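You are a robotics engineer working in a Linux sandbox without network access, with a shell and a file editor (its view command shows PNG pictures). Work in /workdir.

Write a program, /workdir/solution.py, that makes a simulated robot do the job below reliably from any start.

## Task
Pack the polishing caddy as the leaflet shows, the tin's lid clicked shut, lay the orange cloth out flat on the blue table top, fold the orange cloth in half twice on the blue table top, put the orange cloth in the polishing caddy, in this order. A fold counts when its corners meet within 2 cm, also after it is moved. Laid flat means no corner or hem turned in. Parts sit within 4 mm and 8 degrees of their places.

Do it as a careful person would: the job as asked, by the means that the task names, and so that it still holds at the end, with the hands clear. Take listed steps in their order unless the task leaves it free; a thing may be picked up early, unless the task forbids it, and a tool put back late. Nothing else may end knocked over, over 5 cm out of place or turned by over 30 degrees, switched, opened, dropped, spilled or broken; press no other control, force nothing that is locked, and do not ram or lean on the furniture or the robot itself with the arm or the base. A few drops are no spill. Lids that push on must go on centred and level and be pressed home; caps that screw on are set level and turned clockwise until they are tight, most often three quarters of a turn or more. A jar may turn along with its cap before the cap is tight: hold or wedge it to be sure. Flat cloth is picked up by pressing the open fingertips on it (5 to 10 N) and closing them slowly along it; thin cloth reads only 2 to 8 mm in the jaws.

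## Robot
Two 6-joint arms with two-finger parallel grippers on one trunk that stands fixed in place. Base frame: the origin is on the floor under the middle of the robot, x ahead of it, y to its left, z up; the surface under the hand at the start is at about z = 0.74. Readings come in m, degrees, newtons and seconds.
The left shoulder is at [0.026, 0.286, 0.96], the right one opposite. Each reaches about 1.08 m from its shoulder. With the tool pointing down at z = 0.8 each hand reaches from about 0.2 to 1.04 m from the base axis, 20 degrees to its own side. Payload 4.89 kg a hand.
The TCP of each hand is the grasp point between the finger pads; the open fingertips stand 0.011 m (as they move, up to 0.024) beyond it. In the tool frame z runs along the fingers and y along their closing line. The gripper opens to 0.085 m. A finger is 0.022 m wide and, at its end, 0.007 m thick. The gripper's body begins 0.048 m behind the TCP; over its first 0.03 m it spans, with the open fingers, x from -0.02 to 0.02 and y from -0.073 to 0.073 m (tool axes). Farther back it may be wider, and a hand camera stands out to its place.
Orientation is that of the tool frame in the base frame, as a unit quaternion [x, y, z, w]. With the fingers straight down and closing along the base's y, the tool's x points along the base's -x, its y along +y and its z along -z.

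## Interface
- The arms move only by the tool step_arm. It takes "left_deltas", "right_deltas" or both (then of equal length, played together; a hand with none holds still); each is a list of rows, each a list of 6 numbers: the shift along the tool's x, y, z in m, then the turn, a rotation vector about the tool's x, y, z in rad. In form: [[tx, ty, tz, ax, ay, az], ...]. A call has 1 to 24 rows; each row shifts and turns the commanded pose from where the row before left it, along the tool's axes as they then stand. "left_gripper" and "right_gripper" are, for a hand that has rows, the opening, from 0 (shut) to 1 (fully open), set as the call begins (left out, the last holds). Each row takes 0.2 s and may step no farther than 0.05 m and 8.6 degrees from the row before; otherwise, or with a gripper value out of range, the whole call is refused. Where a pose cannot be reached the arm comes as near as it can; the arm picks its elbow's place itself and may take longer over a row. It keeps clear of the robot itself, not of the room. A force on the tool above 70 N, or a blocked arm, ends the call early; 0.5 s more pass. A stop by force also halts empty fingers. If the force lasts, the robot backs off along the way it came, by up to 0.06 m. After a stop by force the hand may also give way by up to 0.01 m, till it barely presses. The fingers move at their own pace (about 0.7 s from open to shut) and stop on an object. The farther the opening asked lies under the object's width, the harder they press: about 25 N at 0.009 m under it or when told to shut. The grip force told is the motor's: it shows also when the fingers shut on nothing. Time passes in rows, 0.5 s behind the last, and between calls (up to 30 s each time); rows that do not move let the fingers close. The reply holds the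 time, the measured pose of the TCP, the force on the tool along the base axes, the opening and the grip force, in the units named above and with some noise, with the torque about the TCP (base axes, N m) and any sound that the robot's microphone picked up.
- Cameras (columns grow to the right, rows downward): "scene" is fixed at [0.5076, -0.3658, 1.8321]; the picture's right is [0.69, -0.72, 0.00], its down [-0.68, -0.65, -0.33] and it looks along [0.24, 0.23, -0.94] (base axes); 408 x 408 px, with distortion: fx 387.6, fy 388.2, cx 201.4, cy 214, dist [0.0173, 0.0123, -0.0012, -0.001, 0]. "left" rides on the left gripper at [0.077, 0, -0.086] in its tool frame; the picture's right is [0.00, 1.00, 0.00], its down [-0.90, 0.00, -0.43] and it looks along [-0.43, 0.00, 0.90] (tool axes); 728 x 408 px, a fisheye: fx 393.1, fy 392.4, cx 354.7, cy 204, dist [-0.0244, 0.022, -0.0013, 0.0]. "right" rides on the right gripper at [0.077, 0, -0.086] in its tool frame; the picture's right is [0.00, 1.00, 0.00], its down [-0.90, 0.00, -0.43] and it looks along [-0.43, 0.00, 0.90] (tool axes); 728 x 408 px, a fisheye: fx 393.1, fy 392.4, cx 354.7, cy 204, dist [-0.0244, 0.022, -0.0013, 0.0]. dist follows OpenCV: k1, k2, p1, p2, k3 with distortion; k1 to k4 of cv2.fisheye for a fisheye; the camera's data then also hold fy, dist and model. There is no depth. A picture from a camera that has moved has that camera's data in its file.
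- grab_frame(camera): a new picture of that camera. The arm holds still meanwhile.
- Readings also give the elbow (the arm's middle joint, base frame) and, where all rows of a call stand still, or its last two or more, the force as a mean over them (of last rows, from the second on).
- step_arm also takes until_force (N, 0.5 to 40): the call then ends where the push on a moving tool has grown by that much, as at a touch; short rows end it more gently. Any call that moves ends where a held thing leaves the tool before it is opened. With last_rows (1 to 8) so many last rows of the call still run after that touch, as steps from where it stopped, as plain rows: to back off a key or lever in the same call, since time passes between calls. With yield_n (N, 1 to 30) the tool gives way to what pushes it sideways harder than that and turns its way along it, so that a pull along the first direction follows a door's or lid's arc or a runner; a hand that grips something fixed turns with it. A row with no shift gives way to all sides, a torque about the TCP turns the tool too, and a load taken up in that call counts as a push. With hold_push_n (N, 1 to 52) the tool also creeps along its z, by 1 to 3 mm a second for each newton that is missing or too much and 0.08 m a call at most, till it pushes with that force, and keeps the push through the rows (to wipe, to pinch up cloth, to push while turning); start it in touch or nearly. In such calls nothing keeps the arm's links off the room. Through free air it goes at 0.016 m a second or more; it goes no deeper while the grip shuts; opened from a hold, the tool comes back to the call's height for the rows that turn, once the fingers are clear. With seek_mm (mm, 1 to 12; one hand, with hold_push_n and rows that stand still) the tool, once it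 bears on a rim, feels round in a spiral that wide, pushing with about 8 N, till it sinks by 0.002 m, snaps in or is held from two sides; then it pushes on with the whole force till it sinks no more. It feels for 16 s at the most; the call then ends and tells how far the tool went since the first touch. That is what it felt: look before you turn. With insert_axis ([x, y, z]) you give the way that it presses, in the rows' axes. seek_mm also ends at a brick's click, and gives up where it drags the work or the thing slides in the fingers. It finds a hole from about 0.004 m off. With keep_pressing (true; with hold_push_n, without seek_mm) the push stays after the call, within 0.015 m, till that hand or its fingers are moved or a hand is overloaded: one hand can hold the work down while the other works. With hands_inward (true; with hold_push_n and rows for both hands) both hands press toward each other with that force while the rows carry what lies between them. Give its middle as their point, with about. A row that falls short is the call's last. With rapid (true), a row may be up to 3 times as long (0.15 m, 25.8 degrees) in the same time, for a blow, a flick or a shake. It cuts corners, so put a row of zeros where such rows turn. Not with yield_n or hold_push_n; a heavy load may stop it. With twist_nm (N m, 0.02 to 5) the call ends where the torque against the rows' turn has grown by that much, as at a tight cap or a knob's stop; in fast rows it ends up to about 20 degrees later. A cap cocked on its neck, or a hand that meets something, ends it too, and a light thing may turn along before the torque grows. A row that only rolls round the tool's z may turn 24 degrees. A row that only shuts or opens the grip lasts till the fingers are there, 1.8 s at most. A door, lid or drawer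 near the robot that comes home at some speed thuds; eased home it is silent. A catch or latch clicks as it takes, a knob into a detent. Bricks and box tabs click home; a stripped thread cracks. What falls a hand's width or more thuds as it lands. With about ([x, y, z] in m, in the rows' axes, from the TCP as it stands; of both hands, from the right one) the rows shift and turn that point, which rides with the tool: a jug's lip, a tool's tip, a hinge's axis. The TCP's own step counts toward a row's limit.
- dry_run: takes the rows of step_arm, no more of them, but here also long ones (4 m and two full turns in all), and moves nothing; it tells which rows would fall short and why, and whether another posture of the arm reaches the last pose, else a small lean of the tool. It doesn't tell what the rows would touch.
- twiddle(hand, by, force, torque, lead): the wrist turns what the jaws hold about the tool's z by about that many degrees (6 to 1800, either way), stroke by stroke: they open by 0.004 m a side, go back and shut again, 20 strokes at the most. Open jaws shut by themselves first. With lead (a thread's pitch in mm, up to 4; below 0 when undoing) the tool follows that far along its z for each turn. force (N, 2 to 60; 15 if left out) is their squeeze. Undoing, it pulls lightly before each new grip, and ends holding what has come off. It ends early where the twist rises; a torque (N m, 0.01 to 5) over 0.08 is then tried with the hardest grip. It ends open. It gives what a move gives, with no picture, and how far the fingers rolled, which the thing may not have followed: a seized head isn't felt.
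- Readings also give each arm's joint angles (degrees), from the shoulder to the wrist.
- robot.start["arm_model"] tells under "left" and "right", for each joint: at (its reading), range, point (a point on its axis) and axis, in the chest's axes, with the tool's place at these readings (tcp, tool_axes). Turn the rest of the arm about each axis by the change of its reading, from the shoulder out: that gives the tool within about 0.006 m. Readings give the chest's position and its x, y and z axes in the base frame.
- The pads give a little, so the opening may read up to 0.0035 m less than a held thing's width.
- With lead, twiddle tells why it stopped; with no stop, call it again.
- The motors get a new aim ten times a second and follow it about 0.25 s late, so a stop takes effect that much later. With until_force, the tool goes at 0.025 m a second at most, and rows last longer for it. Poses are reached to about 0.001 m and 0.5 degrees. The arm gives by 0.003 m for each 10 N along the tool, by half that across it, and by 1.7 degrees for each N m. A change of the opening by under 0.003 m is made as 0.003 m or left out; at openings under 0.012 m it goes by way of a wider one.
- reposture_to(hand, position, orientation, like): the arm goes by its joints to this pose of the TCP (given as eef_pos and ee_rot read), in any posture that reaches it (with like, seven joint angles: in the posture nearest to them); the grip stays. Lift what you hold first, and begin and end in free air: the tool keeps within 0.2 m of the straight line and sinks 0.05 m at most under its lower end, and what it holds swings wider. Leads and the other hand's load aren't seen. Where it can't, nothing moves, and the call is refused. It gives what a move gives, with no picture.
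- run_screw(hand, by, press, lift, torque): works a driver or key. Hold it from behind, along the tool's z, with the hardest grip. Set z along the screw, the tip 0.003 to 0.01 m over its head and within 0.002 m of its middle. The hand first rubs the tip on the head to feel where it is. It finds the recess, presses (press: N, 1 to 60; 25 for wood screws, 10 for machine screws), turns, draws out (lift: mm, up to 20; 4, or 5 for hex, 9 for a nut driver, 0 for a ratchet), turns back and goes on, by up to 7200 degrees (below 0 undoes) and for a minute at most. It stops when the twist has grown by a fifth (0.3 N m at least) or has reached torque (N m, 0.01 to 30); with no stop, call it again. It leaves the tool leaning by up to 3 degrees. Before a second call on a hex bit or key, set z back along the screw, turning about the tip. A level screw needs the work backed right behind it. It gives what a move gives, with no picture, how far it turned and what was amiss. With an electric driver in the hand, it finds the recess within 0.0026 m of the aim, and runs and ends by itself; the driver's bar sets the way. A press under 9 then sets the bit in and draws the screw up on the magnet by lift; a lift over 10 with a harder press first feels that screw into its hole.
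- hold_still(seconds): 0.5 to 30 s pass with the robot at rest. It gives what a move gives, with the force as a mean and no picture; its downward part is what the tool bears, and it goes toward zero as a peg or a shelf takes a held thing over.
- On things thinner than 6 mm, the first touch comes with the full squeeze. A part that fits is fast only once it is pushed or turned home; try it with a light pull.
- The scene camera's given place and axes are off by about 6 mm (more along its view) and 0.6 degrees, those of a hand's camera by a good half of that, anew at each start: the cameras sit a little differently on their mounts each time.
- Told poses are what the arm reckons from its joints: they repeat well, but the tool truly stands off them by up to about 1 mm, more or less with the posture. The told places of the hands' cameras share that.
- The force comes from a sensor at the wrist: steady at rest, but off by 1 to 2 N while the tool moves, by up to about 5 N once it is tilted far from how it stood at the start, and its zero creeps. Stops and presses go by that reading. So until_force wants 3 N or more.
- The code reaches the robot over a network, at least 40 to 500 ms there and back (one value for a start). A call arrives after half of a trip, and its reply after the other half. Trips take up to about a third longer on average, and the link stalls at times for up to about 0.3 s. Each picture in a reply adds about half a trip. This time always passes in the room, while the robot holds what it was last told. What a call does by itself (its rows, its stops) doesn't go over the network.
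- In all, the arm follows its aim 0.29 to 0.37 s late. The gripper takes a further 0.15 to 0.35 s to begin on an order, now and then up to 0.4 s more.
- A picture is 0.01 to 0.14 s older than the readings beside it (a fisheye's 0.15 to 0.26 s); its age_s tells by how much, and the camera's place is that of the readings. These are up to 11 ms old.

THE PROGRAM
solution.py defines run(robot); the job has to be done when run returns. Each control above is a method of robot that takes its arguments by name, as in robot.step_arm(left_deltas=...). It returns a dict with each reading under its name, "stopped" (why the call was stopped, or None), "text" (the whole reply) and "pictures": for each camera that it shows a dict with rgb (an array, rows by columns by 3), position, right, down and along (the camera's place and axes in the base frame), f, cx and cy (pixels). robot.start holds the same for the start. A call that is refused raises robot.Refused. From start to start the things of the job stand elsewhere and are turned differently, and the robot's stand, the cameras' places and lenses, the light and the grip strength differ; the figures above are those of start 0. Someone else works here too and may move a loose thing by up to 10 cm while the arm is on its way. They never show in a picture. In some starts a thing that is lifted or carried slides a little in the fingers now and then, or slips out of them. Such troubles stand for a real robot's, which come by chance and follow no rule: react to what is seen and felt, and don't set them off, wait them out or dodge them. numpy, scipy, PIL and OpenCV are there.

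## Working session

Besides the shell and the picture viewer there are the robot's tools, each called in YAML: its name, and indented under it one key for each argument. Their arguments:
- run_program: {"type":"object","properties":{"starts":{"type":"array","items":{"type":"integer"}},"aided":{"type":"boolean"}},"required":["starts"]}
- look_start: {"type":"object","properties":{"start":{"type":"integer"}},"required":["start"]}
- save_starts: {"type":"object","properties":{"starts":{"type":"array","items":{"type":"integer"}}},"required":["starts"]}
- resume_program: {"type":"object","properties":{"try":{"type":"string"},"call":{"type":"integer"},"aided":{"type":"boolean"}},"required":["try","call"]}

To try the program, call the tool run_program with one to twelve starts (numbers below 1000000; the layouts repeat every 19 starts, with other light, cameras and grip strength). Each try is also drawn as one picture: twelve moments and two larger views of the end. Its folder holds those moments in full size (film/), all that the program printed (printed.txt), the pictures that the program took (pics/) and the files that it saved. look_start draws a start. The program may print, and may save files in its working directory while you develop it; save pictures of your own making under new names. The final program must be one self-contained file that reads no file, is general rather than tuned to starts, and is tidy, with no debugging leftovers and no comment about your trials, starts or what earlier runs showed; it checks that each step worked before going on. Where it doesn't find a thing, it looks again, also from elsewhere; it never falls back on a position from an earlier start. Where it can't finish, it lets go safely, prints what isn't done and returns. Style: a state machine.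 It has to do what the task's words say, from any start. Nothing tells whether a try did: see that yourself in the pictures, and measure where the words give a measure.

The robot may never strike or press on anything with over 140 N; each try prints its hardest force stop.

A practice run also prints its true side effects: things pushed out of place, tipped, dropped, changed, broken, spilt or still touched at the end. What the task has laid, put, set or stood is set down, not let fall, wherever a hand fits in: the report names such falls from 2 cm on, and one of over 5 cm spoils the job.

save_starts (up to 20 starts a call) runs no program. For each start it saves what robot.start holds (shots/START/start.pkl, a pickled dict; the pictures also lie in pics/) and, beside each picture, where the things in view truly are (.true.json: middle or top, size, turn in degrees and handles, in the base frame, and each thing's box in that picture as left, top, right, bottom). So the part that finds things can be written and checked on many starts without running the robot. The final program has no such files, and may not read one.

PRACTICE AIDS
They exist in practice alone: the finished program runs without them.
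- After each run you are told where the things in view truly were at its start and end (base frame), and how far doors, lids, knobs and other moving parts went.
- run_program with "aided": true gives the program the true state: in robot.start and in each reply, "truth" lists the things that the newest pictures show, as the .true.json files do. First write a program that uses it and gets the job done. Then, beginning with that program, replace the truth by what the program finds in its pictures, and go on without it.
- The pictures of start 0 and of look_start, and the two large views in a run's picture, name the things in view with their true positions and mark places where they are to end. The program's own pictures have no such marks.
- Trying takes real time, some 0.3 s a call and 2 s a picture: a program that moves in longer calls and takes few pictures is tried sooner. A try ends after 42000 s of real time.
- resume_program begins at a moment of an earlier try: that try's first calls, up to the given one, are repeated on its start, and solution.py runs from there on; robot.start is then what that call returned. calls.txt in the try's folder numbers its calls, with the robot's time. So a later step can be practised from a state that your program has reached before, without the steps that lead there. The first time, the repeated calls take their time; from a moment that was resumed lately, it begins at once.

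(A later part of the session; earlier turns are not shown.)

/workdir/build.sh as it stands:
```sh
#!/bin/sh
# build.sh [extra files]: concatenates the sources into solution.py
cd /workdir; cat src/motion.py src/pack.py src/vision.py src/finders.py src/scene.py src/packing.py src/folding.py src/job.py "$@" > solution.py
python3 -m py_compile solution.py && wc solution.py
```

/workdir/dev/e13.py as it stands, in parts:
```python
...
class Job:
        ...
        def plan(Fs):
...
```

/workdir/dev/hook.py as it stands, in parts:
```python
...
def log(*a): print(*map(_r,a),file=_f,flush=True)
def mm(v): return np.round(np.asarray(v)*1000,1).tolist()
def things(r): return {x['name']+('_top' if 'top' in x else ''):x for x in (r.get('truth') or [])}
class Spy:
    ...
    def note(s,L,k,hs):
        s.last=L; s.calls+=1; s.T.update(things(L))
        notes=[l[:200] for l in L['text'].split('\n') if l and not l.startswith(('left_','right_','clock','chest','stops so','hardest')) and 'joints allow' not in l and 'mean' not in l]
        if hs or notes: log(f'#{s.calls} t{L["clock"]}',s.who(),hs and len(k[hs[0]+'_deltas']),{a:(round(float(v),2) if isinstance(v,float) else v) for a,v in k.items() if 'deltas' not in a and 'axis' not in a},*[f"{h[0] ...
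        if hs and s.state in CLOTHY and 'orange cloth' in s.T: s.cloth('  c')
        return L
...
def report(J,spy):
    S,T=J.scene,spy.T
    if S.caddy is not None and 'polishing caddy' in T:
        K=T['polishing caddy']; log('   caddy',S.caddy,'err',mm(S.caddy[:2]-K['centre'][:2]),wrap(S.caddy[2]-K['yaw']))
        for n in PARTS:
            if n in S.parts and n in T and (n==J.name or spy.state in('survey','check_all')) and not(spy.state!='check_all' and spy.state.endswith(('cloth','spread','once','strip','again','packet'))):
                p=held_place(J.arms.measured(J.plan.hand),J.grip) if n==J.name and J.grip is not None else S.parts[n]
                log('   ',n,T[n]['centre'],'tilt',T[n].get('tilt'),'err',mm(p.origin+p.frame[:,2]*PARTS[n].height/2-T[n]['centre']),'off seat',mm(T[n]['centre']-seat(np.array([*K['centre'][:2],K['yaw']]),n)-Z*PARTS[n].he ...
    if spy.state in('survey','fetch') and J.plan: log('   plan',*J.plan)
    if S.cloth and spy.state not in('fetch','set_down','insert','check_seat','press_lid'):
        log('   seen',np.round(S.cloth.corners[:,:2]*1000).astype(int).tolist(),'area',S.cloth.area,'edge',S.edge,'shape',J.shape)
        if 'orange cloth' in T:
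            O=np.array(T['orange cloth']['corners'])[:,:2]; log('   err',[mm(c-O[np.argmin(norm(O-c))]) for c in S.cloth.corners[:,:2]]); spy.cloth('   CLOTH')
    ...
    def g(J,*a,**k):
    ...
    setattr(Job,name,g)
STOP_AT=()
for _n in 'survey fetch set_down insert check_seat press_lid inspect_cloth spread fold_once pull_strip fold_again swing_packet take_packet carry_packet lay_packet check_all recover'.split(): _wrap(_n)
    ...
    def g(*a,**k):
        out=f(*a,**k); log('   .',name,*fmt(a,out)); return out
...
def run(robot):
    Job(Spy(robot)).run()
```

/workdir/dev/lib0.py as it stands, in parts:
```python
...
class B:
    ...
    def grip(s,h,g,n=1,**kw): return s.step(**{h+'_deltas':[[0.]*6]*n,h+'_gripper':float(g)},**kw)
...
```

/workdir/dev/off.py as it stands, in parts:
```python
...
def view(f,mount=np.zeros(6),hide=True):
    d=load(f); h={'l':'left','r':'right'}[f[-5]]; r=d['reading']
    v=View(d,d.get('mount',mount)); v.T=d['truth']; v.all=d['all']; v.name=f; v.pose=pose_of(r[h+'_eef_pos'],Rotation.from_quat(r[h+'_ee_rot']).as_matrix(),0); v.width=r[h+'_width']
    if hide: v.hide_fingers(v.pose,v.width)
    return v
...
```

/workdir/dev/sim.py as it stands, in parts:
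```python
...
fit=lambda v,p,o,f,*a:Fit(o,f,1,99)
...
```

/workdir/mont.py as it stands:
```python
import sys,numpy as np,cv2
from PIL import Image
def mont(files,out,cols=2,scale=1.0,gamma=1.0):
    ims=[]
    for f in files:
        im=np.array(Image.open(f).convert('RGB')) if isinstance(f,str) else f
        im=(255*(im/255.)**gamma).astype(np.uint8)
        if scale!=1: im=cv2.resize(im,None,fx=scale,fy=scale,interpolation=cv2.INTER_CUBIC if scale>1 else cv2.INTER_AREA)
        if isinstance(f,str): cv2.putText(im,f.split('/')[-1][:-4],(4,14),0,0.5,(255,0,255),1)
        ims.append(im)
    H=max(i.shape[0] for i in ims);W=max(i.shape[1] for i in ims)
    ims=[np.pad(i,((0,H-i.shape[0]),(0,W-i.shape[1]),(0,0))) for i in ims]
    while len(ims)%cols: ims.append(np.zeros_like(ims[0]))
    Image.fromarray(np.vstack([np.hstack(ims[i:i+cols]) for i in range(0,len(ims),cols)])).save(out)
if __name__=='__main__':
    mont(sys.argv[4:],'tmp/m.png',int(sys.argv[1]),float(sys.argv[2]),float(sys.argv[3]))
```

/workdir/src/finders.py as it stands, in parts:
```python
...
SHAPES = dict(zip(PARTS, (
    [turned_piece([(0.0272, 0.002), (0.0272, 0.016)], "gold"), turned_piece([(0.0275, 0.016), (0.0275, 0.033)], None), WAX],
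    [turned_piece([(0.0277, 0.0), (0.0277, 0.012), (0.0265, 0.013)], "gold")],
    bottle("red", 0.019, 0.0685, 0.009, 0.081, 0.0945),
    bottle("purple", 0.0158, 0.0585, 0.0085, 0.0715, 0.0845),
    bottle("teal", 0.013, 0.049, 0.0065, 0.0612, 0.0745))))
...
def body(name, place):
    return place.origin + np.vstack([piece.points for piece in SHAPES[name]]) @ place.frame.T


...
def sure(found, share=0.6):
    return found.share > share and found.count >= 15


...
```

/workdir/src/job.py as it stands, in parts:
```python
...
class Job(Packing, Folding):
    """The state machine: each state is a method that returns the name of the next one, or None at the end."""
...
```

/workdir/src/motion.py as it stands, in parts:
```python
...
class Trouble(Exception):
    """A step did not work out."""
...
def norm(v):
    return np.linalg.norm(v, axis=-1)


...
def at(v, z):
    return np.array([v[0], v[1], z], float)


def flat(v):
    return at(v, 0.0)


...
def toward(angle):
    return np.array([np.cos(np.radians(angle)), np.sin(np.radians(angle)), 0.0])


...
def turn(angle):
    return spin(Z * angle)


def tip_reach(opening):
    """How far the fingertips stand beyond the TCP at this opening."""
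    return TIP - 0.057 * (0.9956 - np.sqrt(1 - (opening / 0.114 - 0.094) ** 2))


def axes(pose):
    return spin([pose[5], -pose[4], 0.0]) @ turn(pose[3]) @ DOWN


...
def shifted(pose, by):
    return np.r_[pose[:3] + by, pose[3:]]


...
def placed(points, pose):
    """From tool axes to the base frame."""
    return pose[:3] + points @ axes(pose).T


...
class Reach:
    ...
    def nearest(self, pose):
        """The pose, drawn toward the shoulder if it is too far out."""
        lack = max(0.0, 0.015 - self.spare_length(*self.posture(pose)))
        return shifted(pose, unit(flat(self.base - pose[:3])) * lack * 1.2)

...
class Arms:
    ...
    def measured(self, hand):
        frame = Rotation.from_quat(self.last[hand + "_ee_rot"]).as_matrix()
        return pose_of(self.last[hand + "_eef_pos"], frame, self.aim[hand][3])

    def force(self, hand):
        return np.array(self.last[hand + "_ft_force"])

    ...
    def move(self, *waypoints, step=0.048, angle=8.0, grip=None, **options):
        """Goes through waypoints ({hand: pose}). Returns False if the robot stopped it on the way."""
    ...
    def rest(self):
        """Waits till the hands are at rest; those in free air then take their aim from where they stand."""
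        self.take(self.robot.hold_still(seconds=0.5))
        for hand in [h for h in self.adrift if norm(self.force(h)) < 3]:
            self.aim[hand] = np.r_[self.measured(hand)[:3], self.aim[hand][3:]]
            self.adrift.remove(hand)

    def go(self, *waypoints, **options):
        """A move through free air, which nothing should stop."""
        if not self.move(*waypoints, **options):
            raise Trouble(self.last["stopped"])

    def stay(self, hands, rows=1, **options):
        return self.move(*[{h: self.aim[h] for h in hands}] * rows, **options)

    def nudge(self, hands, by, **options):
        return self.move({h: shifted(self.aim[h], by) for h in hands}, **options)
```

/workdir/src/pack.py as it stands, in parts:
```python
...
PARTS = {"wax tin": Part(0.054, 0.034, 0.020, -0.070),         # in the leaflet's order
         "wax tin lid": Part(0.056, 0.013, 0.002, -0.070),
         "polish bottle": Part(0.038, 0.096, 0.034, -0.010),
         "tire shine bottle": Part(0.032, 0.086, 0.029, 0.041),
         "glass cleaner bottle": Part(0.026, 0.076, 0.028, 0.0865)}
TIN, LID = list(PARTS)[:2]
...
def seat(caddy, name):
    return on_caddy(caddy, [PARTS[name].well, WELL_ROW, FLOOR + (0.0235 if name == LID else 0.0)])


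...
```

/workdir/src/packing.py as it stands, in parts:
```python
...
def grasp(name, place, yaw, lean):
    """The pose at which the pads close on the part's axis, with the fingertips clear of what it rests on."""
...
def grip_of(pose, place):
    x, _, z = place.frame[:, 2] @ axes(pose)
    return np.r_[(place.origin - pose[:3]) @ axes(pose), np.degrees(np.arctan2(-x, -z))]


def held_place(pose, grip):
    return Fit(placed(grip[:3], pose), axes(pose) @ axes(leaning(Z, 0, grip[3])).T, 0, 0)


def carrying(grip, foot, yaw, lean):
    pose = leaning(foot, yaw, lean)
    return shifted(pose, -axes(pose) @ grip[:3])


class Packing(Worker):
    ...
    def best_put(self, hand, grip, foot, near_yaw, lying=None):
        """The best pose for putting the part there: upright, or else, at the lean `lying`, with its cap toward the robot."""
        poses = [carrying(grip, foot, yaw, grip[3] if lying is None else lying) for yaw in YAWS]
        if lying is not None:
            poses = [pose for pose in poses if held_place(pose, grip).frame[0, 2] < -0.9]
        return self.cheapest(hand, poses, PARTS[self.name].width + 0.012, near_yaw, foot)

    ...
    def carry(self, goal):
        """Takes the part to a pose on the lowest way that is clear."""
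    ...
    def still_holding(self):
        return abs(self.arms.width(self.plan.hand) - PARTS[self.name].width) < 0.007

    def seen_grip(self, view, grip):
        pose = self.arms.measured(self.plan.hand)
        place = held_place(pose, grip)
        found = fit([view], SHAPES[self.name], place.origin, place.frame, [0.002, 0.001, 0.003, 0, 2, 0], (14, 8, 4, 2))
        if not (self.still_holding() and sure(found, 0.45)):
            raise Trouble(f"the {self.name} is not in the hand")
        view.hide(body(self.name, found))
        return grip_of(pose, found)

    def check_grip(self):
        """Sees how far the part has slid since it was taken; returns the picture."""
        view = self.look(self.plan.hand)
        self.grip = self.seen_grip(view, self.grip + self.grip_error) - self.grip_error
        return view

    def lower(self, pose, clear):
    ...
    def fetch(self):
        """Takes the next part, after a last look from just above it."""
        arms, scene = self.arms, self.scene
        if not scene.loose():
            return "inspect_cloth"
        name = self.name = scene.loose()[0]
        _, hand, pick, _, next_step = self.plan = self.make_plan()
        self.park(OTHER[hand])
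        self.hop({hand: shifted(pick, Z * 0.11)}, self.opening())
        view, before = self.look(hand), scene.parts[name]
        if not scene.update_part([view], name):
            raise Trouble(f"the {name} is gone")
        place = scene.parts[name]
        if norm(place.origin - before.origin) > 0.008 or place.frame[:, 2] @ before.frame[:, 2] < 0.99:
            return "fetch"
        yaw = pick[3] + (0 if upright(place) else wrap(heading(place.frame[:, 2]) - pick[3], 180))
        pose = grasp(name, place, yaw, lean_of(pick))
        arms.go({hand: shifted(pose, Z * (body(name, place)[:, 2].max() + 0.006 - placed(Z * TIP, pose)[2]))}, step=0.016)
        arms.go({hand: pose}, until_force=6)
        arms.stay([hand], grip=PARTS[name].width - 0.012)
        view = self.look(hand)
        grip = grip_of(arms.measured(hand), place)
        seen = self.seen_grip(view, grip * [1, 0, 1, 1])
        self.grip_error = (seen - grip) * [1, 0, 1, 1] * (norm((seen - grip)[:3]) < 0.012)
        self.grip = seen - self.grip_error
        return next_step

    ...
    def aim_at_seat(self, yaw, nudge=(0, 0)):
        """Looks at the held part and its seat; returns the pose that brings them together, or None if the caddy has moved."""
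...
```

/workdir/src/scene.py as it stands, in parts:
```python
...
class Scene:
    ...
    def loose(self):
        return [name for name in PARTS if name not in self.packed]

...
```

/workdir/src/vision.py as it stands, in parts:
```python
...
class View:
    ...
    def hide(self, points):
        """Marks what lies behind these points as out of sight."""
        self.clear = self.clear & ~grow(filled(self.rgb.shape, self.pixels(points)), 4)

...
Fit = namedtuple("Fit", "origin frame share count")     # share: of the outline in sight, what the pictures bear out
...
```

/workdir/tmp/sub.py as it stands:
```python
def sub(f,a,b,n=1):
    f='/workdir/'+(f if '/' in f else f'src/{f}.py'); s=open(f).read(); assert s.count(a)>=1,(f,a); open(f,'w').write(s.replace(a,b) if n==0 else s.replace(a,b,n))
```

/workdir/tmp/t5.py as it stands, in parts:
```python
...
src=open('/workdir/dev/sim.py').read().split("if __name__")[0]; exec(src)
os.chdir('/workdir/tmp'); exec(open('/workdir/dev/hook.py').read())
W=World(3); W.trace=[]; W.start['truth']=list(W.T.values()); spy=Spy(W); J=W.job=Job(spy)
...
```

```bash
cd /workdir
cat > tmp/ed.py <<'E'
exec(open('/workdir/tmp/sub.py').read())
sub('packing','''def carrying(grip''','''def fit_held(view, name, pose, grip, loose):
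    """Fits a part in the hand. loose is about the middle of the pads, in level axes that are turned with the hand."""
    part, place, level = PARTS[name], held_place(pose, grip), turn(pose[3])
    pads = placed(Z * (tip_reach(part.width) - min(0.018, (part.height - part.grip) / 2)), pose)
    origin, frame = (place.origin - pads) @ level, level.T @ place.frame
    pieces = [piece._replace(points=origin + piece.points @ frame.T) for piece in SHAPES[name]]
    found = max((fit([view], pieces, pads - Z * slid, level, loose, (14, 8, 4, 2)) for slid in (0, 2 * loose[2], 4 * loose[2])),
                key=lambda found: found.count)
    return found._replace(origin=found.origin + found.frame @ origin, frame=found.frame @ frame)


def carrying(grip''')
sub('packing','''    def seen_grip(self, view, grip):
        pose = self.arms.measured(self.plan.hand)
        place = held_place(pose, grip)
        found = fit([view], SHAPES[self.name], place.origin, place.frame, [0.002, 0.001, 0.003, 0, 2, 0], (14, 8, 4, 2))
        if not (self.still_holding() and sure(found, 0.45)):
            raise Trouble(f"the {self.name} is not in the hand")
        view.hide(body(self.name, found))
        return grip_of(pose, found)
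''','''    def seen_grip(self, view, grip, loose=(0, 0.001, 0.003, 0, 2, 0)):
        """The grip that the picture shows; unless told otherwise, the part may have slid down or pivoted between the pads."""
        pose = self.arms.measured(self.plan.hand)
        found = fit_held(view, self.name, pose, grip, loose)
        if not (self.still_holding() and sure(found, 0.35)):
            raise Trouble(f"the {self.name} is not in the hand")
        return grip_of(pose, found)
''')
sub('packing','''        self.grip = self.seen_grip(view, self.grip + self.grip_error) - self.grip_error
        return view''','''        self.grip = self.seen_grip(view, self.grip + self.grip_error) - self.grip_error
        view.hide(body(self.name, held_place(self.arms.measured(self.plan.hand), self.grip)))
        return view''')
sub('packing','''        seen = self.seen_grip(view, grip * [1, 0, 1, 1])
        self.grip_error = (seen - grip) * [1, 0, 1, 1] * (norm((seen - grip)[:3]) < 0.012)
        self.grip = seen - self.grip_error
''','''        seen = self.seen_grip(view, grip * [1, 0, 1, 1], (0.002, 0.001, 0, 0, 0, 0))
        self.grip = np.where([0, 1, 0, 0], seen, grip if norm((seen - grip)[:3]) < 0.003 else seen)
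        self.grip_error = (self.seen_grip(view, self.grip) - self.grip) * [1, 0, 1, 1]
''')
sub('dev/hook.py','''        s.last=L; s.calls+=1; s.T.update(things(L))
''','''        s.last=L; s.calls+=1; s.T.update(things(L))
        if L['clock']>LIMIT: log('!! TIME LIMIT'); raise KeyboardInterrupt
''')
sub('dev/hook.py','STOP_AT=()','STOP_AT=(); LIMIT=900')
sub('dev/hook.py','''    Job(Spy(robot)).run()''','''    try: Job(Spy(robot)).run()
    except KeyboardInterrupt: print('time limit')''')
E
python3 tmp/ed.py
cat > dev/e14.py <<'E'

LIMIT=420
_insert=Job.insert
def lid_trial(J,kind,goal,yaw,err):
    arms=J.arms; way=toward(yaw); g=J.grip; rim=goal+turn(yaw)@flat(err)/1000+Z*0.0105
    P=lambda ahead,up,tilt,side=0:{'right':carrying(g,rim+(way*ahead+toward(yaw+90)*side+Z*up)/1000,yaw,g[3]+tilt)}
    if kind=='A':
        arms.go(P(0,4,0),step=0.015); arms.move(P(0,-16,0),until_force=4,step=0.003)
        first=arms.measured('right')[2]-P(0,-10.5,0)['right'][2]
        if first>0.004: arms.stay(['right'],3,hold_push_n=10,insert_axis=(-axes(arms.aim['right'])[2]).tolist())
        log('   first',mm(first))
    else:
        if kind[0]=='B':
            t,d,o,z={'B':(5,3,1.5,0.5),'B2':(7,4,2,0.5),'B3':(5,3,1.5,2)}[kind]
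            arms.go(P(-d,5,t),step=0.015)
            arms.go(P(-d,-z,t),P(-d,-z,t),P(o,-z-.5,t),P(o,-z-.5,t),P(o,-z-2.5,0),P(o,-z-2.5,0),step=0.002,angle=2)
            arms.move(P(0.5,-16,0),until_force=5,step=0.003)
        else:
            arms.go(P(0,4,0),step=0.015)
            arms.go(P(0,-1,0),*[P(r*np.cos(a),-1-2*k/16,0,r*np.sin(a)) for k in range(1,17) for r,a in [(min(2.5,k*.35),k*np.pi/4)]],step=0.003)
            arms.move(P(0,-16,0),until_force=5,step=0.003)
    return arms.measured('right')[2]-P(0,-10.5,0)['right'][2]
def insert(J):
    if J.name!=LID: return _insert(J)
    arms=J.arms; spy=J.robot; spy.state='insert'; log('== lidtest')
    _,pose=J.best_put('right',J.grip,seat(J.scene.caddy,LID),arms.aim['right'][3]/2)
    if pose is None: return 'set_down'
    yaw=pose[3]; lean0=J.grip[3]; hover=lambda p:arms.reach['right'].nearest(shifted(p,Z*0.045+toward(yaw)*0.035*max(0,1-lean0/25)))
    J.carry(hover(pose))
    rng=np.random.default_rng(int(pose[0]*1e5)); goal=None; n=0
    kinds=['B','A','B2','C','B3','B']; rng.shuffle(kinds)
    while True:
        if goal is None:
            kind,err='B',(0,0); arms.go({'right':hover(pose)},step=0.02)
            p=J.aim_at_seat(yaw)
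            if p is None: return 'insert'
            pose=p; goal=held_place(p,J.grip).origin; tag='vision'
        else:
            kind=kinds[n%6]; n+=1; tag='test'
            err=np.round(toward(rng.integers(8)*45)[:2]*rng.choice([.5,1,1.5] if kind=='A' else [1,1.5,2,2.5]),1)
        high=lid_trial(J,kind,goal,yaw,err); T=spy.T
        log('TRIAL',tag,kind,list(map(float,err)),'high',mm(high),'tilt',T[LID]['tilt'],'lid-tin',mm(np.subtract(T[LID]['centre'],T[TIN]['centre'])),'F',arms.force('right'),'caddy',T['polishing caddy']['centre'][:2],'lean',round(lean0))
        if high<0.004 and T[LID]['tilt']<3:
            goal=at(held_place(arms.measured('right'),J.grip).origin,seat(J.scene.caddy,LID)[2]+0.0015)
            if J.scene is not None: goal=at(goal,0.7695)
            arms.stay(['right'],grip=0.064); arms.rest()
            p=grasp(LID,Fit(goal,np.eye(3),0,0),yaw,lean0); arms.go({'right':p}); arms.stay(['right'],grip=0.044)
            J.grip=grip_of(p,Fit(goal,np.eye(3),0,0)); goal=at(goal,seat(J.scene.caddy,LID)[2])
            arms.nudge(['right'],Z*0.014,step=0.007)
        else:
            arms.nudge(['right'],Z*0.014,step=0.007); goal=None
Job.insert=insert
E
./build.sh dev/hook.py dev/e14.py; cat tmp/t5.py
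```

```text
 1778 10804 90506 solution.py
import os,sys; sys.path.insert(0,'/workdir/dev'); sys.argv=['x']
src=open('/workdir/dev/sim.py').read().split("if __name__")[0]; exec(src)
os.chdir('/workdir/tmp'); exec(open('/workdir/dev/hook.py').read())
W=World(3); W.trace=[]; W.start['truth']=list(W.T.values()); spy=Spy(W); J=W.job=Job(spy)
World.state=property(lambda s:spy.state)
J.run()
```

run_program:
  starts: [31,32,33,34,35,36,37,38,39,40,41,47]
  aided: true

```text
start 31: the program ran to its end; ended at 420 s after 293 calls; force stops 0; side effects: pk lid is still touched; picture: runs/023_start31/film.png
truly, at the start (base frame, m): polishing caddy middle [0.69, -0.299, 0.755], turned -76.0 degrees; wax tin middle [0.715, 0.409, 0.757], turned 61.0 degrees; polish bottle middle [0.701, 0.301, 0.788], turned 92.0 degrees; tire shine bottle middle [0.624, 0.32, 0.783], turned 17.0 degrees; glass cleaner bottle middle [0.58, 0.41, 0.778], turned -56.0 degrees; wax tin lid middle [0.528, 0.316, 0.746], turned 9.0 degrees; orange cloth middle [0.632, 0.081, 0.743], its own corners [[0.487, 0.182, 0.741], [0.536, -0.122, 0.747], [0.606, 0.172, 0.742], [0.791, 0.225, 0.741]], 64% lying open; blue table top top [0.81, 0.03, 0.74], turned -90.0 degrees; polishing caddy top [0.657, -0.307, 0.744], turned -76.0 degrees
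truly, at the end (base frame, m): polishing caddy middle [0.704, -0.295, 0.755], turned -80.0 degrees; wax tin middle [0.795, -0.207, 0.761], turned 19.0 degrees; polish bottle middle [0.701, 0.301, 0.788], turned 92.0 degrees; glass cleaner bottle middle [0.58, 0.41, 0.778], turned -56.0 degrees; wax tin lid middle [0.794, -0.207, 0.788], turned 13.0 degrees; orange cloth middle [0.632, 0.081, 0.743], its own corners [[0.487, 0.182, 0.741], [0.536, -0.122, 0.747], [0.606, 0.172, 0.742], [0.791, 0.225, 0.741]], 64% lying open; blue table top top [0.81, 0.03, 0.74], turned -90.0 degrees; polishing caddy top [0.671, -0.301, 0.744], turned -80.0 degrees; caddy leaflet middle [0.98, -0.133, 0.873], turned -89.0 degrees
time limit

start 32: the program ran to its end; ended at 421 s after 292 calls; force stops 0; side effects: pk lid is still touched; picture: runs/023_start32/film.png
truly, at the start (base frame, m): polishing caddy middle [0.762, -0.334, 0.755], turned -9.0 degrees; wax tin middle [0.588, 0.237, 0.757], turned 126.0 degrees; polish bottle middle [0.523, 0.318, 0.788], turned -29.0 degrees; tire shine bottle middle [0.583, 0.318, 0.783], turned 179.0 degrees; glass cleaner bottle middle [0.834, 0.385, 0.778], turned -22.0 degrees; wax tin lid middle [0.768, 0.252, 0.746], turned 103.0 degrees; orange cloth middle [0.683, 0.058, 0.743], its own corners [[0.535, 0.156, 0.741], [0.59, -0.147, 0.747], [0.655, 0.147, 0.742], [0.838, 0.206, 0.741]], 64% lying open; blue table top top [0.86, -0.02, 0.74], turned -90.0 degrees; polishing caddy top [0.757, -0.368, 0.744], turned -9.0 degrees
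truly, at the end (base frame, m): polishing caddy middle [0.761, -0.31, 0.755], turned -14.0 degrees; wax tin middle [0.719, -0.19, 0.761], turned 66.0 degrees; polish bottle middle [0.523, 0.318, 0.788], turned -29.0 degrees; tire shine bottle middle [0.583, 0.318, 0.783], turned 179.0 degrees; glass cleaner bottle middle [0.834, 0.385, 0.778], turned -22.0 degrees; wax tin lid middle [0.719, -0.19, 0.776], turned 104.0 degrees; orange cloth middle [0.683, 0.058, 0.743], its own corners [[0.535, 0.156, 0.741], [0.59, -0.147, 0.747], [0.655, 0.147, 0.742], [0.838, 0.206, 0.741]], 64% lying open; blue table top top [0.86, -0.02, 0.74], turned -90.0 degrees; polishing caddy top [0.753, -0.343, 0.744], turned -14.0 degrees; caddy leaflet middle [1.074, -0.121, 0.873], turned -97.0 degrees
time limit

start 33: the program ran to its end; ended at 421 s after 284 calls; force stops 0; side effects: pk lid is still touched; picture: runs/023_start33/film.png
truly, at the start (base frame, m): polishing caddy middle [0.635, -0.522, 0.755], turned -17.0 degrees; wax tin middle [0.928, 0.146, 0.757], turned -17.0 degrees; polish bottle middle [0.833, 0.165, 0.788], turned -128.0 degrees; tire shine bottle middle [0.808, 0.301, 0.783], turned 19.0 degrees; glass cleaner bottle middle [0.501, 0.132, 0.778], turned -75.0 degrees; wax tin lid middle [0.624, 0.15, 0.746], turned 179.0 degrees; orange cloth middle [0.637, -0.061, 0.743], its own corners [[0.5, 0.052, 0.741], [0.525, -0.255, 0.747], [0.619, 0.031, 0.742], [0.807, 0.071, 0.741]], 63% lying open; blue table top top [0.86, -0.12, 0.74], turned -90.0 degrees; polishing caddy top [0.625, -0.554, 0.744], turned -17.0 degrees
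truly, at the end (base frame, m): polishing caddy middle [0.637, -0.504, 0.755], turned -21.0 degrees; wax tin middle [0.61, -0.381, 0.761], turned -2.0 degrees; polish bottle middle [0.833, 0.165, 0.788], turned -128.0 degrees; tire shine bottle middle [0.808, 0.301, 0.783], turned 19.0 degrees; glass cleaner bottle middle [0.501, 0.132, 0.778], turned -75.0 degrees; wax tin lid middle [0.609, -0.383, 0.79], turned -165.0 degrees; orange cloth middle [0.637, -0.061, 0.743], its own corners [[0.5, 0.052, 0.741], [0.525, -0.255, 0.747], [0.619, 0.031, 0.742], [0.807, 0.07, 0.741]], 63% lying open; blue table top top [0.86, -0.12, 0.74], turned -90.0 degrees; polishing caddy top [0.625, -0.536, 0.744], turned -21.0 degrees
set_down failed: stopped in row 8 (left hand): the held thing left the tool; the commanded pose is now the measured one
time limit

start 34: the program ran to its end; ended at 420 s after 304 calls; force stops 0; side effects: pk lid is still touched; picture: runs/023_start34/film.png
truly, at the start (base frame, m): polishing caddy middle [0.714, -0.299, 0.755], turned -33.0 degrees; wax tin middle [0.68, 0.372, 0.757], turned -176.0 degrees; polish bottle middle [0.56, 0.316, 0.788], turned 171.0 degrees; tire shine bottle middle [0.588, 0.258, 0.783], turned -162.0 degrees; glass cleaner bottle middle [0.602, 0.377, 0.778], turned 162.0 degrees; wax tin lid middle [0.748, 0.493, 0.746], turned 10.0 degrees; orange cloth middle [0.682, 0.105, 0.743], its own corners [[0.541, 0.211, 0.741], [0.579, -0.094, 0.747], [0.66, 0.197, 0.742], [0.846, 0.244, 0.741]], 64% lying open; blue table top top [0.81, 0.03, 0.74], turned -90.0 degrees; polishing caddy top [0.695, -0.328, 0.744], turned -33.0 degrees; caddy leaflet middle [1.043, -0.161, 0.873],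 turned -92.0 degrees
truly, at the end (base frame, m): polishing caddy middle [0.721, -0.29, 0.755], turned -37.0 degrees; wax tin middle [0.727, -0.163, 0.761], turned -147.0 degrees; polish bottle middle [0.56, 0.316, 0.788], turned 171.0 degrees; tire shine bottle middle [0.588, 0.258, 0.783], turned -162.0 degrees; glass cleaner bottle middle [0.602, 0.377, 0.778], turned 162.0 degrees; wax tin lid middle [0.725, -0.163, 0.801], turned 30.0 degrees; orange cloth middle [0.682, 0.105, 0.743], its own corners [[0.541, 0.211, 0.741], [0.579, -0.094, 0.747], [0.66, 0.197, 0.742], [0.846, 0.244, 0.741]], 64% lying open; blue table top top [0.81, 0.03, 0.74], turned -90.0 degrees; polishing caddy top [0.701, -0.317, 0.744], turned -37.0 degrees; caddy leaflet middle [1.043, -0.161, 0.873], turned -92.0 degrees
time limit

start 35: the program ran to its end; ended at 423 s after 241 calls; force stops 0; side effects: pk lid is still touched; picture: runs/023_start35/film.png
truly, at the start (base frame, m): polishing caddy middle [0.789, -0.351, 0.755], turned 21.0 degrees; wax tin middle [0.74, 0.288, 0.757], turned -71.0 degrees; polish bottle middle [0.84, 0.263, 0.788], turned -67.0 degrees; tire shine bottle middle [0.956, 0.225, 0.783], turned 150.0 degrees; glass cleaner bottle middle [0.62, 0.373, 0.778], turned 99.0 degrees; wax tin lid middle [0.595, 0.231, 0.746], turned -145.0 degrees; orange cloth middle [0.658, 0.021, 0.743], its own corners [[0.52, 0.133, 0.741], [0.546, -0.173, 0.747], [0.639, 0.113, 0.742], [0.827, 0.153, 0.741]], 64% lying open; blue table top top [0.86, -0.02, 0.74], turned -90.0 degrees; polishing caddy top [0.801, -0.383, 0.744], turned 21.0 degrees
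truly, at the end (base frame, m): polishing caddy middle [0.795, -0.361, 0.755], turned 23.0 degrees; wax tin middle [0.69, -0.293, 0.761], turned 170.0 degrees; polish bottle middle [0.84, 0.263, 0.788], turned -67.0 degrees; tire shine bottle middle [0.956, 0.225, 0.783], turned 150.0 degrees; glass cleaner bottle middle [0.62, 0.373, 0.778], turned 99.0 degrees; wax tin lid middle [0.691, -0.294, 0.781], turned 134.0 degrees; orange cloth middle [0.658, 0.021, 0.743], its own corners [[0.52, 0.133, 0.741], [0.546, -0.173, 0.747], [0.639, 0.113, 0.742], [0.827, 0.153, 0.741]], 64% lying open; blue table top top [0.86, -0.02, 0.74], turned -90.0 degrees; polishing caddy top [0.808, -0.392, 0.744], turned 23.0 degrees; caddy leaflet middle [1.102, -0.24, 0.873], turned -102.0 degrees
time limit

start 36: the program ran to its end; ended at 420 s after 266 calls; force stops 0; side effects: none; picture: runs/023_start36/film.png
truly, at the start (base frame, m): polishing caddy middle [0.699, -0.493, 0.755], turned 166.0 degrees; wax tin middle [0.484, 0.134, 0.757], turned -130.0 degrees; polish bottle middle [0.674, 0.17, 0.788], turned 68.0 degrees; tire shine bottle middle [0.613, 0.215, 0.783], turned -73.0 degrees; glass cleaner bottle middle [0.533, 0.36, 0.778], turned -32.0 degrees; wax tin lid middle [0.886, 0.215, 0.746], turned 127.0 degrees; orange cloth middle [0.671, -0.03, 0.743], its own corners [[0.524, 0.069, 0.741], [0.578, -0.233, 0.747], [0.644, 0.06, 0.742], [0.827, 0.118, 0.741]], 64% lying open; blue table top top [0.81, -0.07, 0.74], turned -90.0 degrees; polishing caddy top [0.707, -0.46, 0.744], turned 166.0 degrees; caddy leaflet middle [1.024, -0.307, 0.873], turned -85.0 degrees
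truly, at the end (base frame, m): polishing caddy middle [0.699, -0.47, 0.755], turned 171.0 degrees; wax tin middle [0.751, -0.584, 0.761], turned -102.0 degrees; polish bottle middle [0.674, 0.17, 0.788], turned 68.0 degrees; tire shine bottle middle [0.613, 0.215, 0.783], turned -73.0 degrees; glass cleaner bottle middle [0.533, 0.36, 0.778], turned -32.0 degrees; wax tin lid middle [0.751, -0.584, 0.776], turned 177.0 degrees; orange cloth middle [0.671, -0.03, 0.743], its own corners [[0.524, 0.069, 0.741], [0.578, -0.233, 0.747], [0.644, 0.06, 0.742], [0.827, 0.118, 0.741]], 64% lying open; blue table top top [0.81, -0.07, 0.74], turned -90.0 degrees; caddy leaflet middle [1.024, -0.307, 0.873], turned -85.0 degrees
time limit

start 37: the program ran to its end; ended at 421 s after 265 calls; force stops 0; side effects: pk lid is still touched; picture: runs/023_start37/film.png
truly, at the start (base frame, m): polishing caddy middle [0.67, -0.4, 0.755], turned -25.0 degrees; wax tin middle [0.701, 0.392, 0.757], turned -87.0 degrees; polish bottle middle [0.714, 0.211, 0.788], turned 151.0 degrees; tire shine bottle middle [0.928, 0.166, 0.783], turned 119.0 degrees; glass cleaner bottle middle [0.861, 0.141, 0.778], turned 24.0 degrees; wax tin lid middle [0.64, 0.298, 0.746], turned -39.0 degrees; orange cloth middle [0.632, -0.019, 0.743], its own corners [[0.487, 0.082, 0.741], [0.536, -0.222, 0.747], [0.606, 0.072, 0.742], [0.791, 0.125, 0.741]], 64% lying open; blue table top top [0.81, -0.07, 0.74], turned -90.0 degrees; polishing caddy top [0.656, -0.431, 0.744], turned -25.0 degrees
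truly, at the end (base frame, m): polishing caddy middle [0.678, -0.382, 0.755], turned -30.0 degrees; wax tin middle [0.669, -0.255, 0.761], turned -107.0 degrees; polish bottle middle [0.714, 0.211, 0.788], turned 151.0 degrees; tire shine bottle middle [0.928, 0.166, 0.783], turned 119.0 degrees; glass cleaner bottle middle [0.861, 0.141, 0.778], turned 24.0 degrees; wax tin lid middle [0.657, -0.27, 0.817], turned -6.0 degrees; orange cloth middle [0.632, -0.019, 0.743], its own corners [[0.487, 0.082, 0.741], [0.536, -0.222, 0.747], [0.606, 0.072, 0.742], [0.791, 0.125, 0.741]], 64% lying open; blue table top top [0.81, -0.07, 0.74], turned -90.0 degrees; polishing caddy top [0.661, -0.412, 0.744], turned -30.0 degrees; caddy leaflet middle [1.02, -0.155, 0.873], turned -85.0 degrees
fetch failed: the wax tin lid is not in the hand
time limit

start 38: the program ran to its end; ended at 413 s after 330 calls; force stops 0; side effects: none; picture: runs/023_start38/film.png
truly, at the start (base frame, m): polishing caddy middle [0.774, -0.425, 0.755], turned 73.0 degrees; wax tin middle [0.716, 0.205, 0.757], turned 72.0 degrees; polish bottle middle [0.591, 0.156, 0.788], turned 44.0 degrees; tire shine bottle middle [0.856, 0.298, 0.783], turned 56.0 degrees; glass cleaner bottle middle [0.691, 0.088, 0.778], turned -173.0 degrees; wax tin lid middle [0.939, 0.092, 0.746], turned -137.0 degrees; orange cloth middle [0.732, -0.069, 0.743], its own corners [[0.587, 0.032, 0.741], [0.636, -0.272, 0.747], [0.706, 0.022, 0.742], [0.891, 0.075, 0.741]], 64% lying open; blue table top top [0.91, -0.12, 0.74], turned -90.0 degrees; polishing caddy top [0.807, -0.435, 0.744], turned 73.0 degrees
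truly, at the end (base frame, m): polishing caddy middle [0.774, -0.425, 0.755], turned 73.0 degrees; wax tin middle [0.716, 0.205, 0.757], turned 72.0 degrees; polish bottle middle [0.591, 0.156, 0.788], turned 44.0 degrees; tire shine bottle middle [0.856, 0.298, 0.783], turned 56.0 degrees; glass cleaner bottle middle [0.691, 0.088, 0.778], turned -173.0 degrees; wax tin lid middle [0.939, 0.092, 0.746], turned -137.0 degrees; orange cloth middle [0.732, -0.069, 0.743], its own corners [[0.587, 0.032, 0.741], [0.636, -0.272, 0.747], [0.706, 0.022, 0.742], [0.891, 0.075, 0.741]], 64% lying open; blue table top top [0.91, -0.12, 0.74], turned -90.0 degrees; polishing caddy top [0.807, -0.435, 0.744], turned 73.0 degrees
survey failed: not in sight: tire shine bottle
survey failed: not in sight: tire shine bottle, glass cleaner bottle
survey failed: not in sight: wax tin, tire shine bottle, glass cleaner bottle
survey failed: not in sight: wax tin lid, tire shine bottle
survey failed: not in sight: tire shine bottle
survey failed: not in sight: wax tin, tire shine bottle
survey failed: not in sight: wax tin, tire shine bottle, glass cleaner bottle
survey failed: not in sight: tire shine bottle
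survey failed: not in sight: tire shine bottle
survey failed: not in sight: wax tin, tire shine bottle, glass cleaner bottle
survey failed: not in sight: wax tin, tire shine bottle
Not done: the wax tin is not in its place; the wax tin lid is not in its place; the polish bottle is not in its place; the tire shine bottle is not in its place; the glass cleaner bottle is not in its place; the cloth is not laid flat; the cloth is not folded twice; the cloth does not lie folded in the caddy.

start 39: the program ran to its end; ended at 420 s after 295 calls; force stops 0; side effects: none; picture: runs/023_start39/film.png
truly, at the start (base frame, m): polishing caddy middle [0.699, -0.376, 0.755], turned 5.0 degrees; wax tin middle [0.526, 0.289, 0.757], turned -88.0 degrees; polish bottle middle [0.538, 0.153, 0.788], turned -120.0 degrees; tire shine bottle middle [0.725, 0.394, 0.783], turned -28.0 degrees; glass cleaner bottle middle [0.89, 0.328, 0.778], turned 91.0 degrees; wax tin lid middle [0.708, 0.239, 0.746], turned -127.0 degrees; orange cloth middle [0.615, -0.025, 0.743], its own corners [[0.468, 0.075, 0.741], [0.521, -0.228, 0.747], [0.588, 0.065, 0.742], [0.772, 0.122, 0.741]], 64% lying open; blue table top top [0.86, -0.07, 0.74], turned -90.0 degrees; polishing caddy top [0.702, -0.41, 0.744], turned 5.0 degrees
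truly, at the end (base frame, m): polishing caddy middle [0.707, -0.389, 0.755], turned 7.0 degrees; wax tin middle [0.625, -0.295, 0.761], turned -78.0 degrees; polish bottle middle [0.538, 0.153, 0.788], turned -120.0 degrees; tire shine bottle middle [0.725, 0.394, 0.783], turned -28.0 degrees; glass cleaner bottle middle [0.89, 0.328, 0.778], turned 91.0 degrees; wax tin lid middle [0.625, -0.296, 0.776], turned 147.0 degrees; orange cloth middle [0.615, -0.025, 0.743], its own corners [[0.468, 0.075, 0.741], [0.521, -0.228, 0.747], [0.588, 0.065, 0.742], [0.772, 0.122, 0.741]], 64% lying open; blue table top top [0.86, -0.07, 0.74], turned -90.0 degrees; polishing caddy top [0.711, -0.423, 0.744], turned 7.0 degrees; caddy leaflet middle [1.004, -0.389, 0.873], turned -108.0 degrees
time limit

start 40: the program ran to its end; ended at 420 s after 295 calls; force stops 0; side effects: none; picture: runs/023_start40/film.png
truly, at the start (base frame, m): polishing caddy middle [0.623, -0.321, 0.755], turned 49.0 degrees; wax tin middle [0.487, 0.24, 0.757], turned -153.0 degrees; polish bottle middle [0.779, 0.235, 0.788], turned -23.0 degrees; tire shine bottle middle [0.774, 0.176, 0.783], turned 100.0 degrees; glass cleaner bottle middle [0.606, 0.449, 0.778], turned 156.0 degrees; wax tin lid middle [0.381, 0.307, 0.746], turned 125.0 degrees; orange cloth middle [0.532, 0.081, 0.743], its own corners [[0.387, 0.182, 0.741], [0.436, -0.122, 0.747], [0.506, 0.172, 0.742], [0.691, 0.225, 0.741]], 64% lying open; blue table top top [0.71, 0.03, 0.74], turned -90.0 degrees; polishing caddy top [0.649, -0.343, 0.744], turned 49.0 degrees; caddy leaflet middle [0.975, -0.158, 0.873], turned -91.0 degrees
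truly, at the end (base frame, m): polishing caddy middle [0.639, -0.328, 0.755], turned 52.0 degrees; wax tin middle [0.515, -0.318, 0.761], turned 117.0 degrees; polish bottle middle [0.779, 0.235, 0.788], turned -23.0 degrees; tire shine bottle middle [0.774, 0.176, 0.783], turned 100.0 degrees; glass cleaner bottle middle [0.606, 0.449, 0.778], turned 156.0 degrees; wax tin lid middle [0.516, -0.319, 0.776], turned 74.0 degrees; orange cloth middle [0.532, 0.081, 0.743], its own corners [[0.387, 0.182, 0.741], [0.436, -0.122, 0.747], [0.506, 0.172, 0.742], [0.691, 0.225, 0.741]], 64% lying open; blue table top top [0.71, 0.03, 0.74], turned -90.0 degrees; polishing caddy top [0.666, -0.349, 0.744], turned 52.0 degrees
fetch failed: the wax tin lid is not in the hand
time limit

start 41: the program ran to its end; ended at 421 s after 301 calls; force stops 0; side effects: pk lid is still touched; picture: runs/023_start41/film.png
truly, at the start (base frame, m): polishing caddy middle [0.593, -0.405, 0.755], turned -18.0 degrees; wax tin middle [0.592, 0.236, 0.757], turned -125.0 degrees; polish bottle middle [0.66, 0.149, 0.788], turned 153.0 degrees; tire shine bottle middle [0.724, 0.156, 0.783], turned -27.0 degrees; glass cleaner bottle middle [0.583, 0.358, 0.778], turned -3.0 degrees; wax tin lid middle [0.749, 0.343, 0.746], turned 26.0 degrees; orange cloth middle [0.582, -0.019, 0.743], its own corners [[0.437, 0.082, 0.741], [0.486, -0.221, 0.747], [0.556, 0.072, 0.742], [0.741, 0.126, 0.741]], 64% lying open; blue table top top [0.76, -0.07, 0.74], turned -90.0 degrees; polishing caddy top [0.582, -0.437, 0.744], turned -18.0 degrees; caddy leaflet middle [0.902, -0.336, 0.873], turned -86.0 degrees
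truly, at the end (base frame, m): polishing caddy middle [0.596, -0.382, 0.755], turned -23.0 degrees; wax tin middle [0.571, -0.257, 0.761], turned -115.0 degrees; polish bottle middle [0.66, 0.149, 0.788], turned 153.0 degrees; tire shine bottle middle [0.724, 0.156, 0.783], turned -27.0 degrees; wax tin lid middle [0.571, -0.256, 0.776], turned 49.0 degrees; orange cloth middle [0.582, -0.019, 0.743], its own corners [[0.437, 0.082, 0.741], [0.486, -0.221, 0.747], [0.556, 0.072, 0.742], [0.741, 0.126, 0.741]], 64% lying open; blue table top top [0.76, -0.07, 0.74], turned -90.0 degrees; polishing caddy top [0.582, -0.413, 0.744], turned -23.0 degrees; caddy leaflet middle [0.902, -0.336, 0.873], turned -86.0 degrees
time limit

start 47: the program ran to its end; ended at 421 s after 289 calls; force stops 0; side effects: pk lid is still touched; picture: runs/023_start47/film.png
truly, at the start (base frame, m): polishing caddy middle [0.6, -0.446, 0.755], turned -173.0 degrees; wax tin middle [0.56, 0.21, 0.757], turned 1.0 degrees; polish bottle middle [0.868, 0.261, 0.788], turned 35.0 degrees; tire shine bottle middle [0.704, 0.2, 0.783], turned -23.0 degrees; glass cleaner bottle middle [0.751, 0.263, 0.778], turned -99.0 degrees; wax tin lid middle [0.574, 0.411, 0.746], turned -154.0 degrees; orange cloth middle [0.609, 0.028, 0.743], its own corners [[0.465, 0.131, 0.741], [0.511, -0.173, 0.747], [0.585, 0.119, 0.742], [0.77, 0.171, 0.741]], 64% lying open; blue table top top [0.76, -0.07, 0.74], turned -90.0 degrees; polishing caddy top [0.596, -0.412, 0.744], turned -173.0 degrees
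truly, at the end (base frame, m): polishing caddy middle [0.591, -0.422, 0.755], turned -167.0 degrees; wax tin middle [0.684, -0.506, 0.761], turned 55.0 degrees; polish bottle middle [0.868, 0.261, 0.788], turned 35.0 degrees; tire shine bottle middle [0.704, 0.2, 0.783], turned -23.0 degrees; glass cleaner bottle middle [0.751, 0.263, 0.778], turned -99.0 degrees; wax tin lid middle [0.685, -0.505, 0.797], turned -103.0 degrees; orange cloth middle [0.609, 0.028, 0.743], its own corners [[0.465, 0.131, 0.741], [0.511, -0.173, 0.747], [0.585, 0.119, 0.742], [0.77, 0.171, 0.741]], 64% lying open; blue table top top [0.76, -0.07, 0.74], turned -90.0 degrees; caddy leaflet middle [0.938, -0.329, 0.873], turned -98.0 degrees
time limit
```

```bash
cd /workdir; cat > tmp/a14.py <<'E'
import glob,re,sys,ast,collections,numpy as np
R=collections.defaultdict(list)
for f in sorted(glob.glob(f'/workdir/runs/{sys.argv[1]}_start*/log.txt')):
    prev=None; row=[]
    for l in open(f):
        if l.startswith('TRIAL'):
            m=re.match(r'TRIAL (\w+) (\w+) (\[.*?\]) high (\S+) tilt (\d+)',l); tag,k,e,h,t=m.groups(); ok=float(h)<4 and int(t)<3; e=ast.literal_eval(e)
            R[tag,k].append((ok,e,float(h),int(t),f[-10:-8])); row.append((k if tag=='test' else 'v')+('' if ok else '!'))
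    print(f[-10:-8],l.split()[-1] if 0 else '',' '.join(row))
for k,v in sorted(R.items()):
    print(k,sum(x[0] for x in v),'/',len(v),' fails:',' '.join(f'{x[1]}h{x[2]:.0f}t{x[3]}' for x in v if not x[0])[:900].replace(', ',','))
E
python3 tmp/a14.py 023
```

```text
31  v C A B2 B3 B B C! v A! v! v B2 B3 B B C! v! v! v! v A! v B2! v B3 B B
32  v B2 B3 B B C A B2 B3 B B C! v B3 A C B B! v B2 B3 A C B! v B B2 B3 A
33  v B3 B2 C A B B B3 B2! v C! v A! v B B B3 B2 C A B! v! v! v!
34  v B3 B2 A B B C! v! v B3 B2 A! v B B C! v B3 B2 A B B C! v! v! v! v! v!
35  v B B2 C B A B3 B B2 C B A! v B3 B B2 C B A B3 B B2 C!
36  v B2 B B3 A C B B2 B B3 A C B B2 B B3 A C B B2 B B3 A C
37  v C B B3 B A! v B2 C B B3 B A B2 C B B3 B A!
38  
39  v C B B2 B A B3 C! v B B2 B A B3 C B B2 B A B3 C B B2 B A B3 C B! v! v
40  v A! v! v B C B2 B B3 A B C B2 B B3 A! v! v B2 B3 A C B B B2
41  v B3 B B2 C A B B3 B B2 C A B B3 B B2 C A B! v C B B A B2 B3 C
47  v B3 B! v! v B B2 C! v! v A! v B3 B B B2 C! v B2 A B3 C B B B2 A B3! v! v! v!
('test', 'A') 28 / 38  fails: [1.1,-1.1]h4t9 [1.1,-1.1]h4t6 [-0.0,-1.5]h6t2 [-0.0,-1.5]h10t1 [0.7,0.7]h4t2 [0.7,-0.7]h5t4 [0.0,1.0]h10t1 [-1.1,1.1]h9t2 [-0.0,-1.5]h10t1 [1.1,-1.1]h4t7
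('test', 'B') 68 / 74  fails: [-1.8,-1.8]h11t0 [0.0,2.5]h11t0 [-0.0,-1.5]h8t4 [-1.8,1.8]h7t9 [0.0,2.5]h8t6 [0.0,2.5]h6t6
('test', 'B2') 37 / 39  fails: [0.0,1.0]h6t0 [0.7,-0.7]h6t0
('test', 'B3') 38 / 39  fails: [-1.4,-1.4]h-0t13
('test', 'C') 29 / 40  fails: [-0.0,-2.5]h9t5 [1.4,-1.4]h8t7 [1.8,-1.8]h8t7 [2.5,0.0]h6t11 [0.0,2.5]h10t1 [1.8,-1.8]h10t2 [1.4,-1.4]h7t7 [-0.0,-2.5]h10t0 [1.8,-1.8]h5t11 [1.8,-1.8]h7t8 [1.1,1.1]h9t4
('vision', 'B') 36 / 57  fails: [0.0,0.0]h0t5 [0.0,0.0]h-1t4 [0.0,0.0]h-2t4 [0.0,0.0]h-1t3 [0.0,0.0]h7t7 [0.0,0.0]h2t4 [0.0,0.0]h3t4 [0.0,0.0]h0t3 [0.0,0.0]h-1t4 [0.0,0.0]h8t3 [0.0,0.0]h-1t5 [0.0,0.0]h6t3 [0.0,0.0]h8t0 [0.0,0.0]h2t3 [0.0,0.0]h1t3 [0.0,0.0]h7t4 [0.0,0.0]h4t13 [0.0,0.0]h5t18 [0.0,0.0]h2t3 [0.0,0.0]h7t3 [0.0,0.0]h8t4
```

```bash
cd /workdir && head -20 runs/023_start38/log.txt | grep -v '^#' | cut -c1-200; grep -v '^#' runs/023_start38/log.txt | sed -n 1,12p | cut -c1-200; python3 mont.py 2 1 1 runs/023_start38/p0[0246]_survey_l.png
```

```text
== survey  call 0
   . update_caddy True [0.7746, -0.425, 72.6731]
!! TROUBLE Trouble('not in sight: tire shine bottle')
   caddy [0.7746, -0.425, 72.6731] err [0.6, -0.0] -0.3269
    wax tin [0.716, 0.205, 0.757] tilt 0 err [-4.5, -1.3, -4.1] off seat 
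== survey  call 0
   . update_caddy True [0.7746, -0.425, 72.6731]
!! TROUBLE Trouble('not in sight: tire shine bottle')
   caddy [0.7746, -0.425, 72.6731] err [0.6, -0.0] -0.3269
    wax tin [0.716, 0.205, 0.757] tilt 0 err [-4.5, -1.3, -4.1] off seat 
    wax tin lid [0.939, 0.092, 0.746] tilt 0 err [-4.5, -3.0, 2.9] off seat 
    polish bottle [0.591, 0.156, 0.788] tilt 0 err [1155.4, -310.8, -518.4] off seat 
    glass cleaner bottle [0.691, 0.088, 0.778] tilt 0 err [-1.5, -4.9, -10.7] off seat 
   seen [[638, -268], [897, -22], [882, 75], [585, 30]] area 0.0611 edge 0.5101 shape None
   err [[1.6, 3.5], [3.1, 5.5], [-8.9, 0.0], [-1.9, -2.0]]
   CLOTH own [[587, 32, 741], [636, -272, 747], [706, 22, 742], [891, 75, 741]] open 0.64 top 0.763 gap 430
== recover  call 25
```

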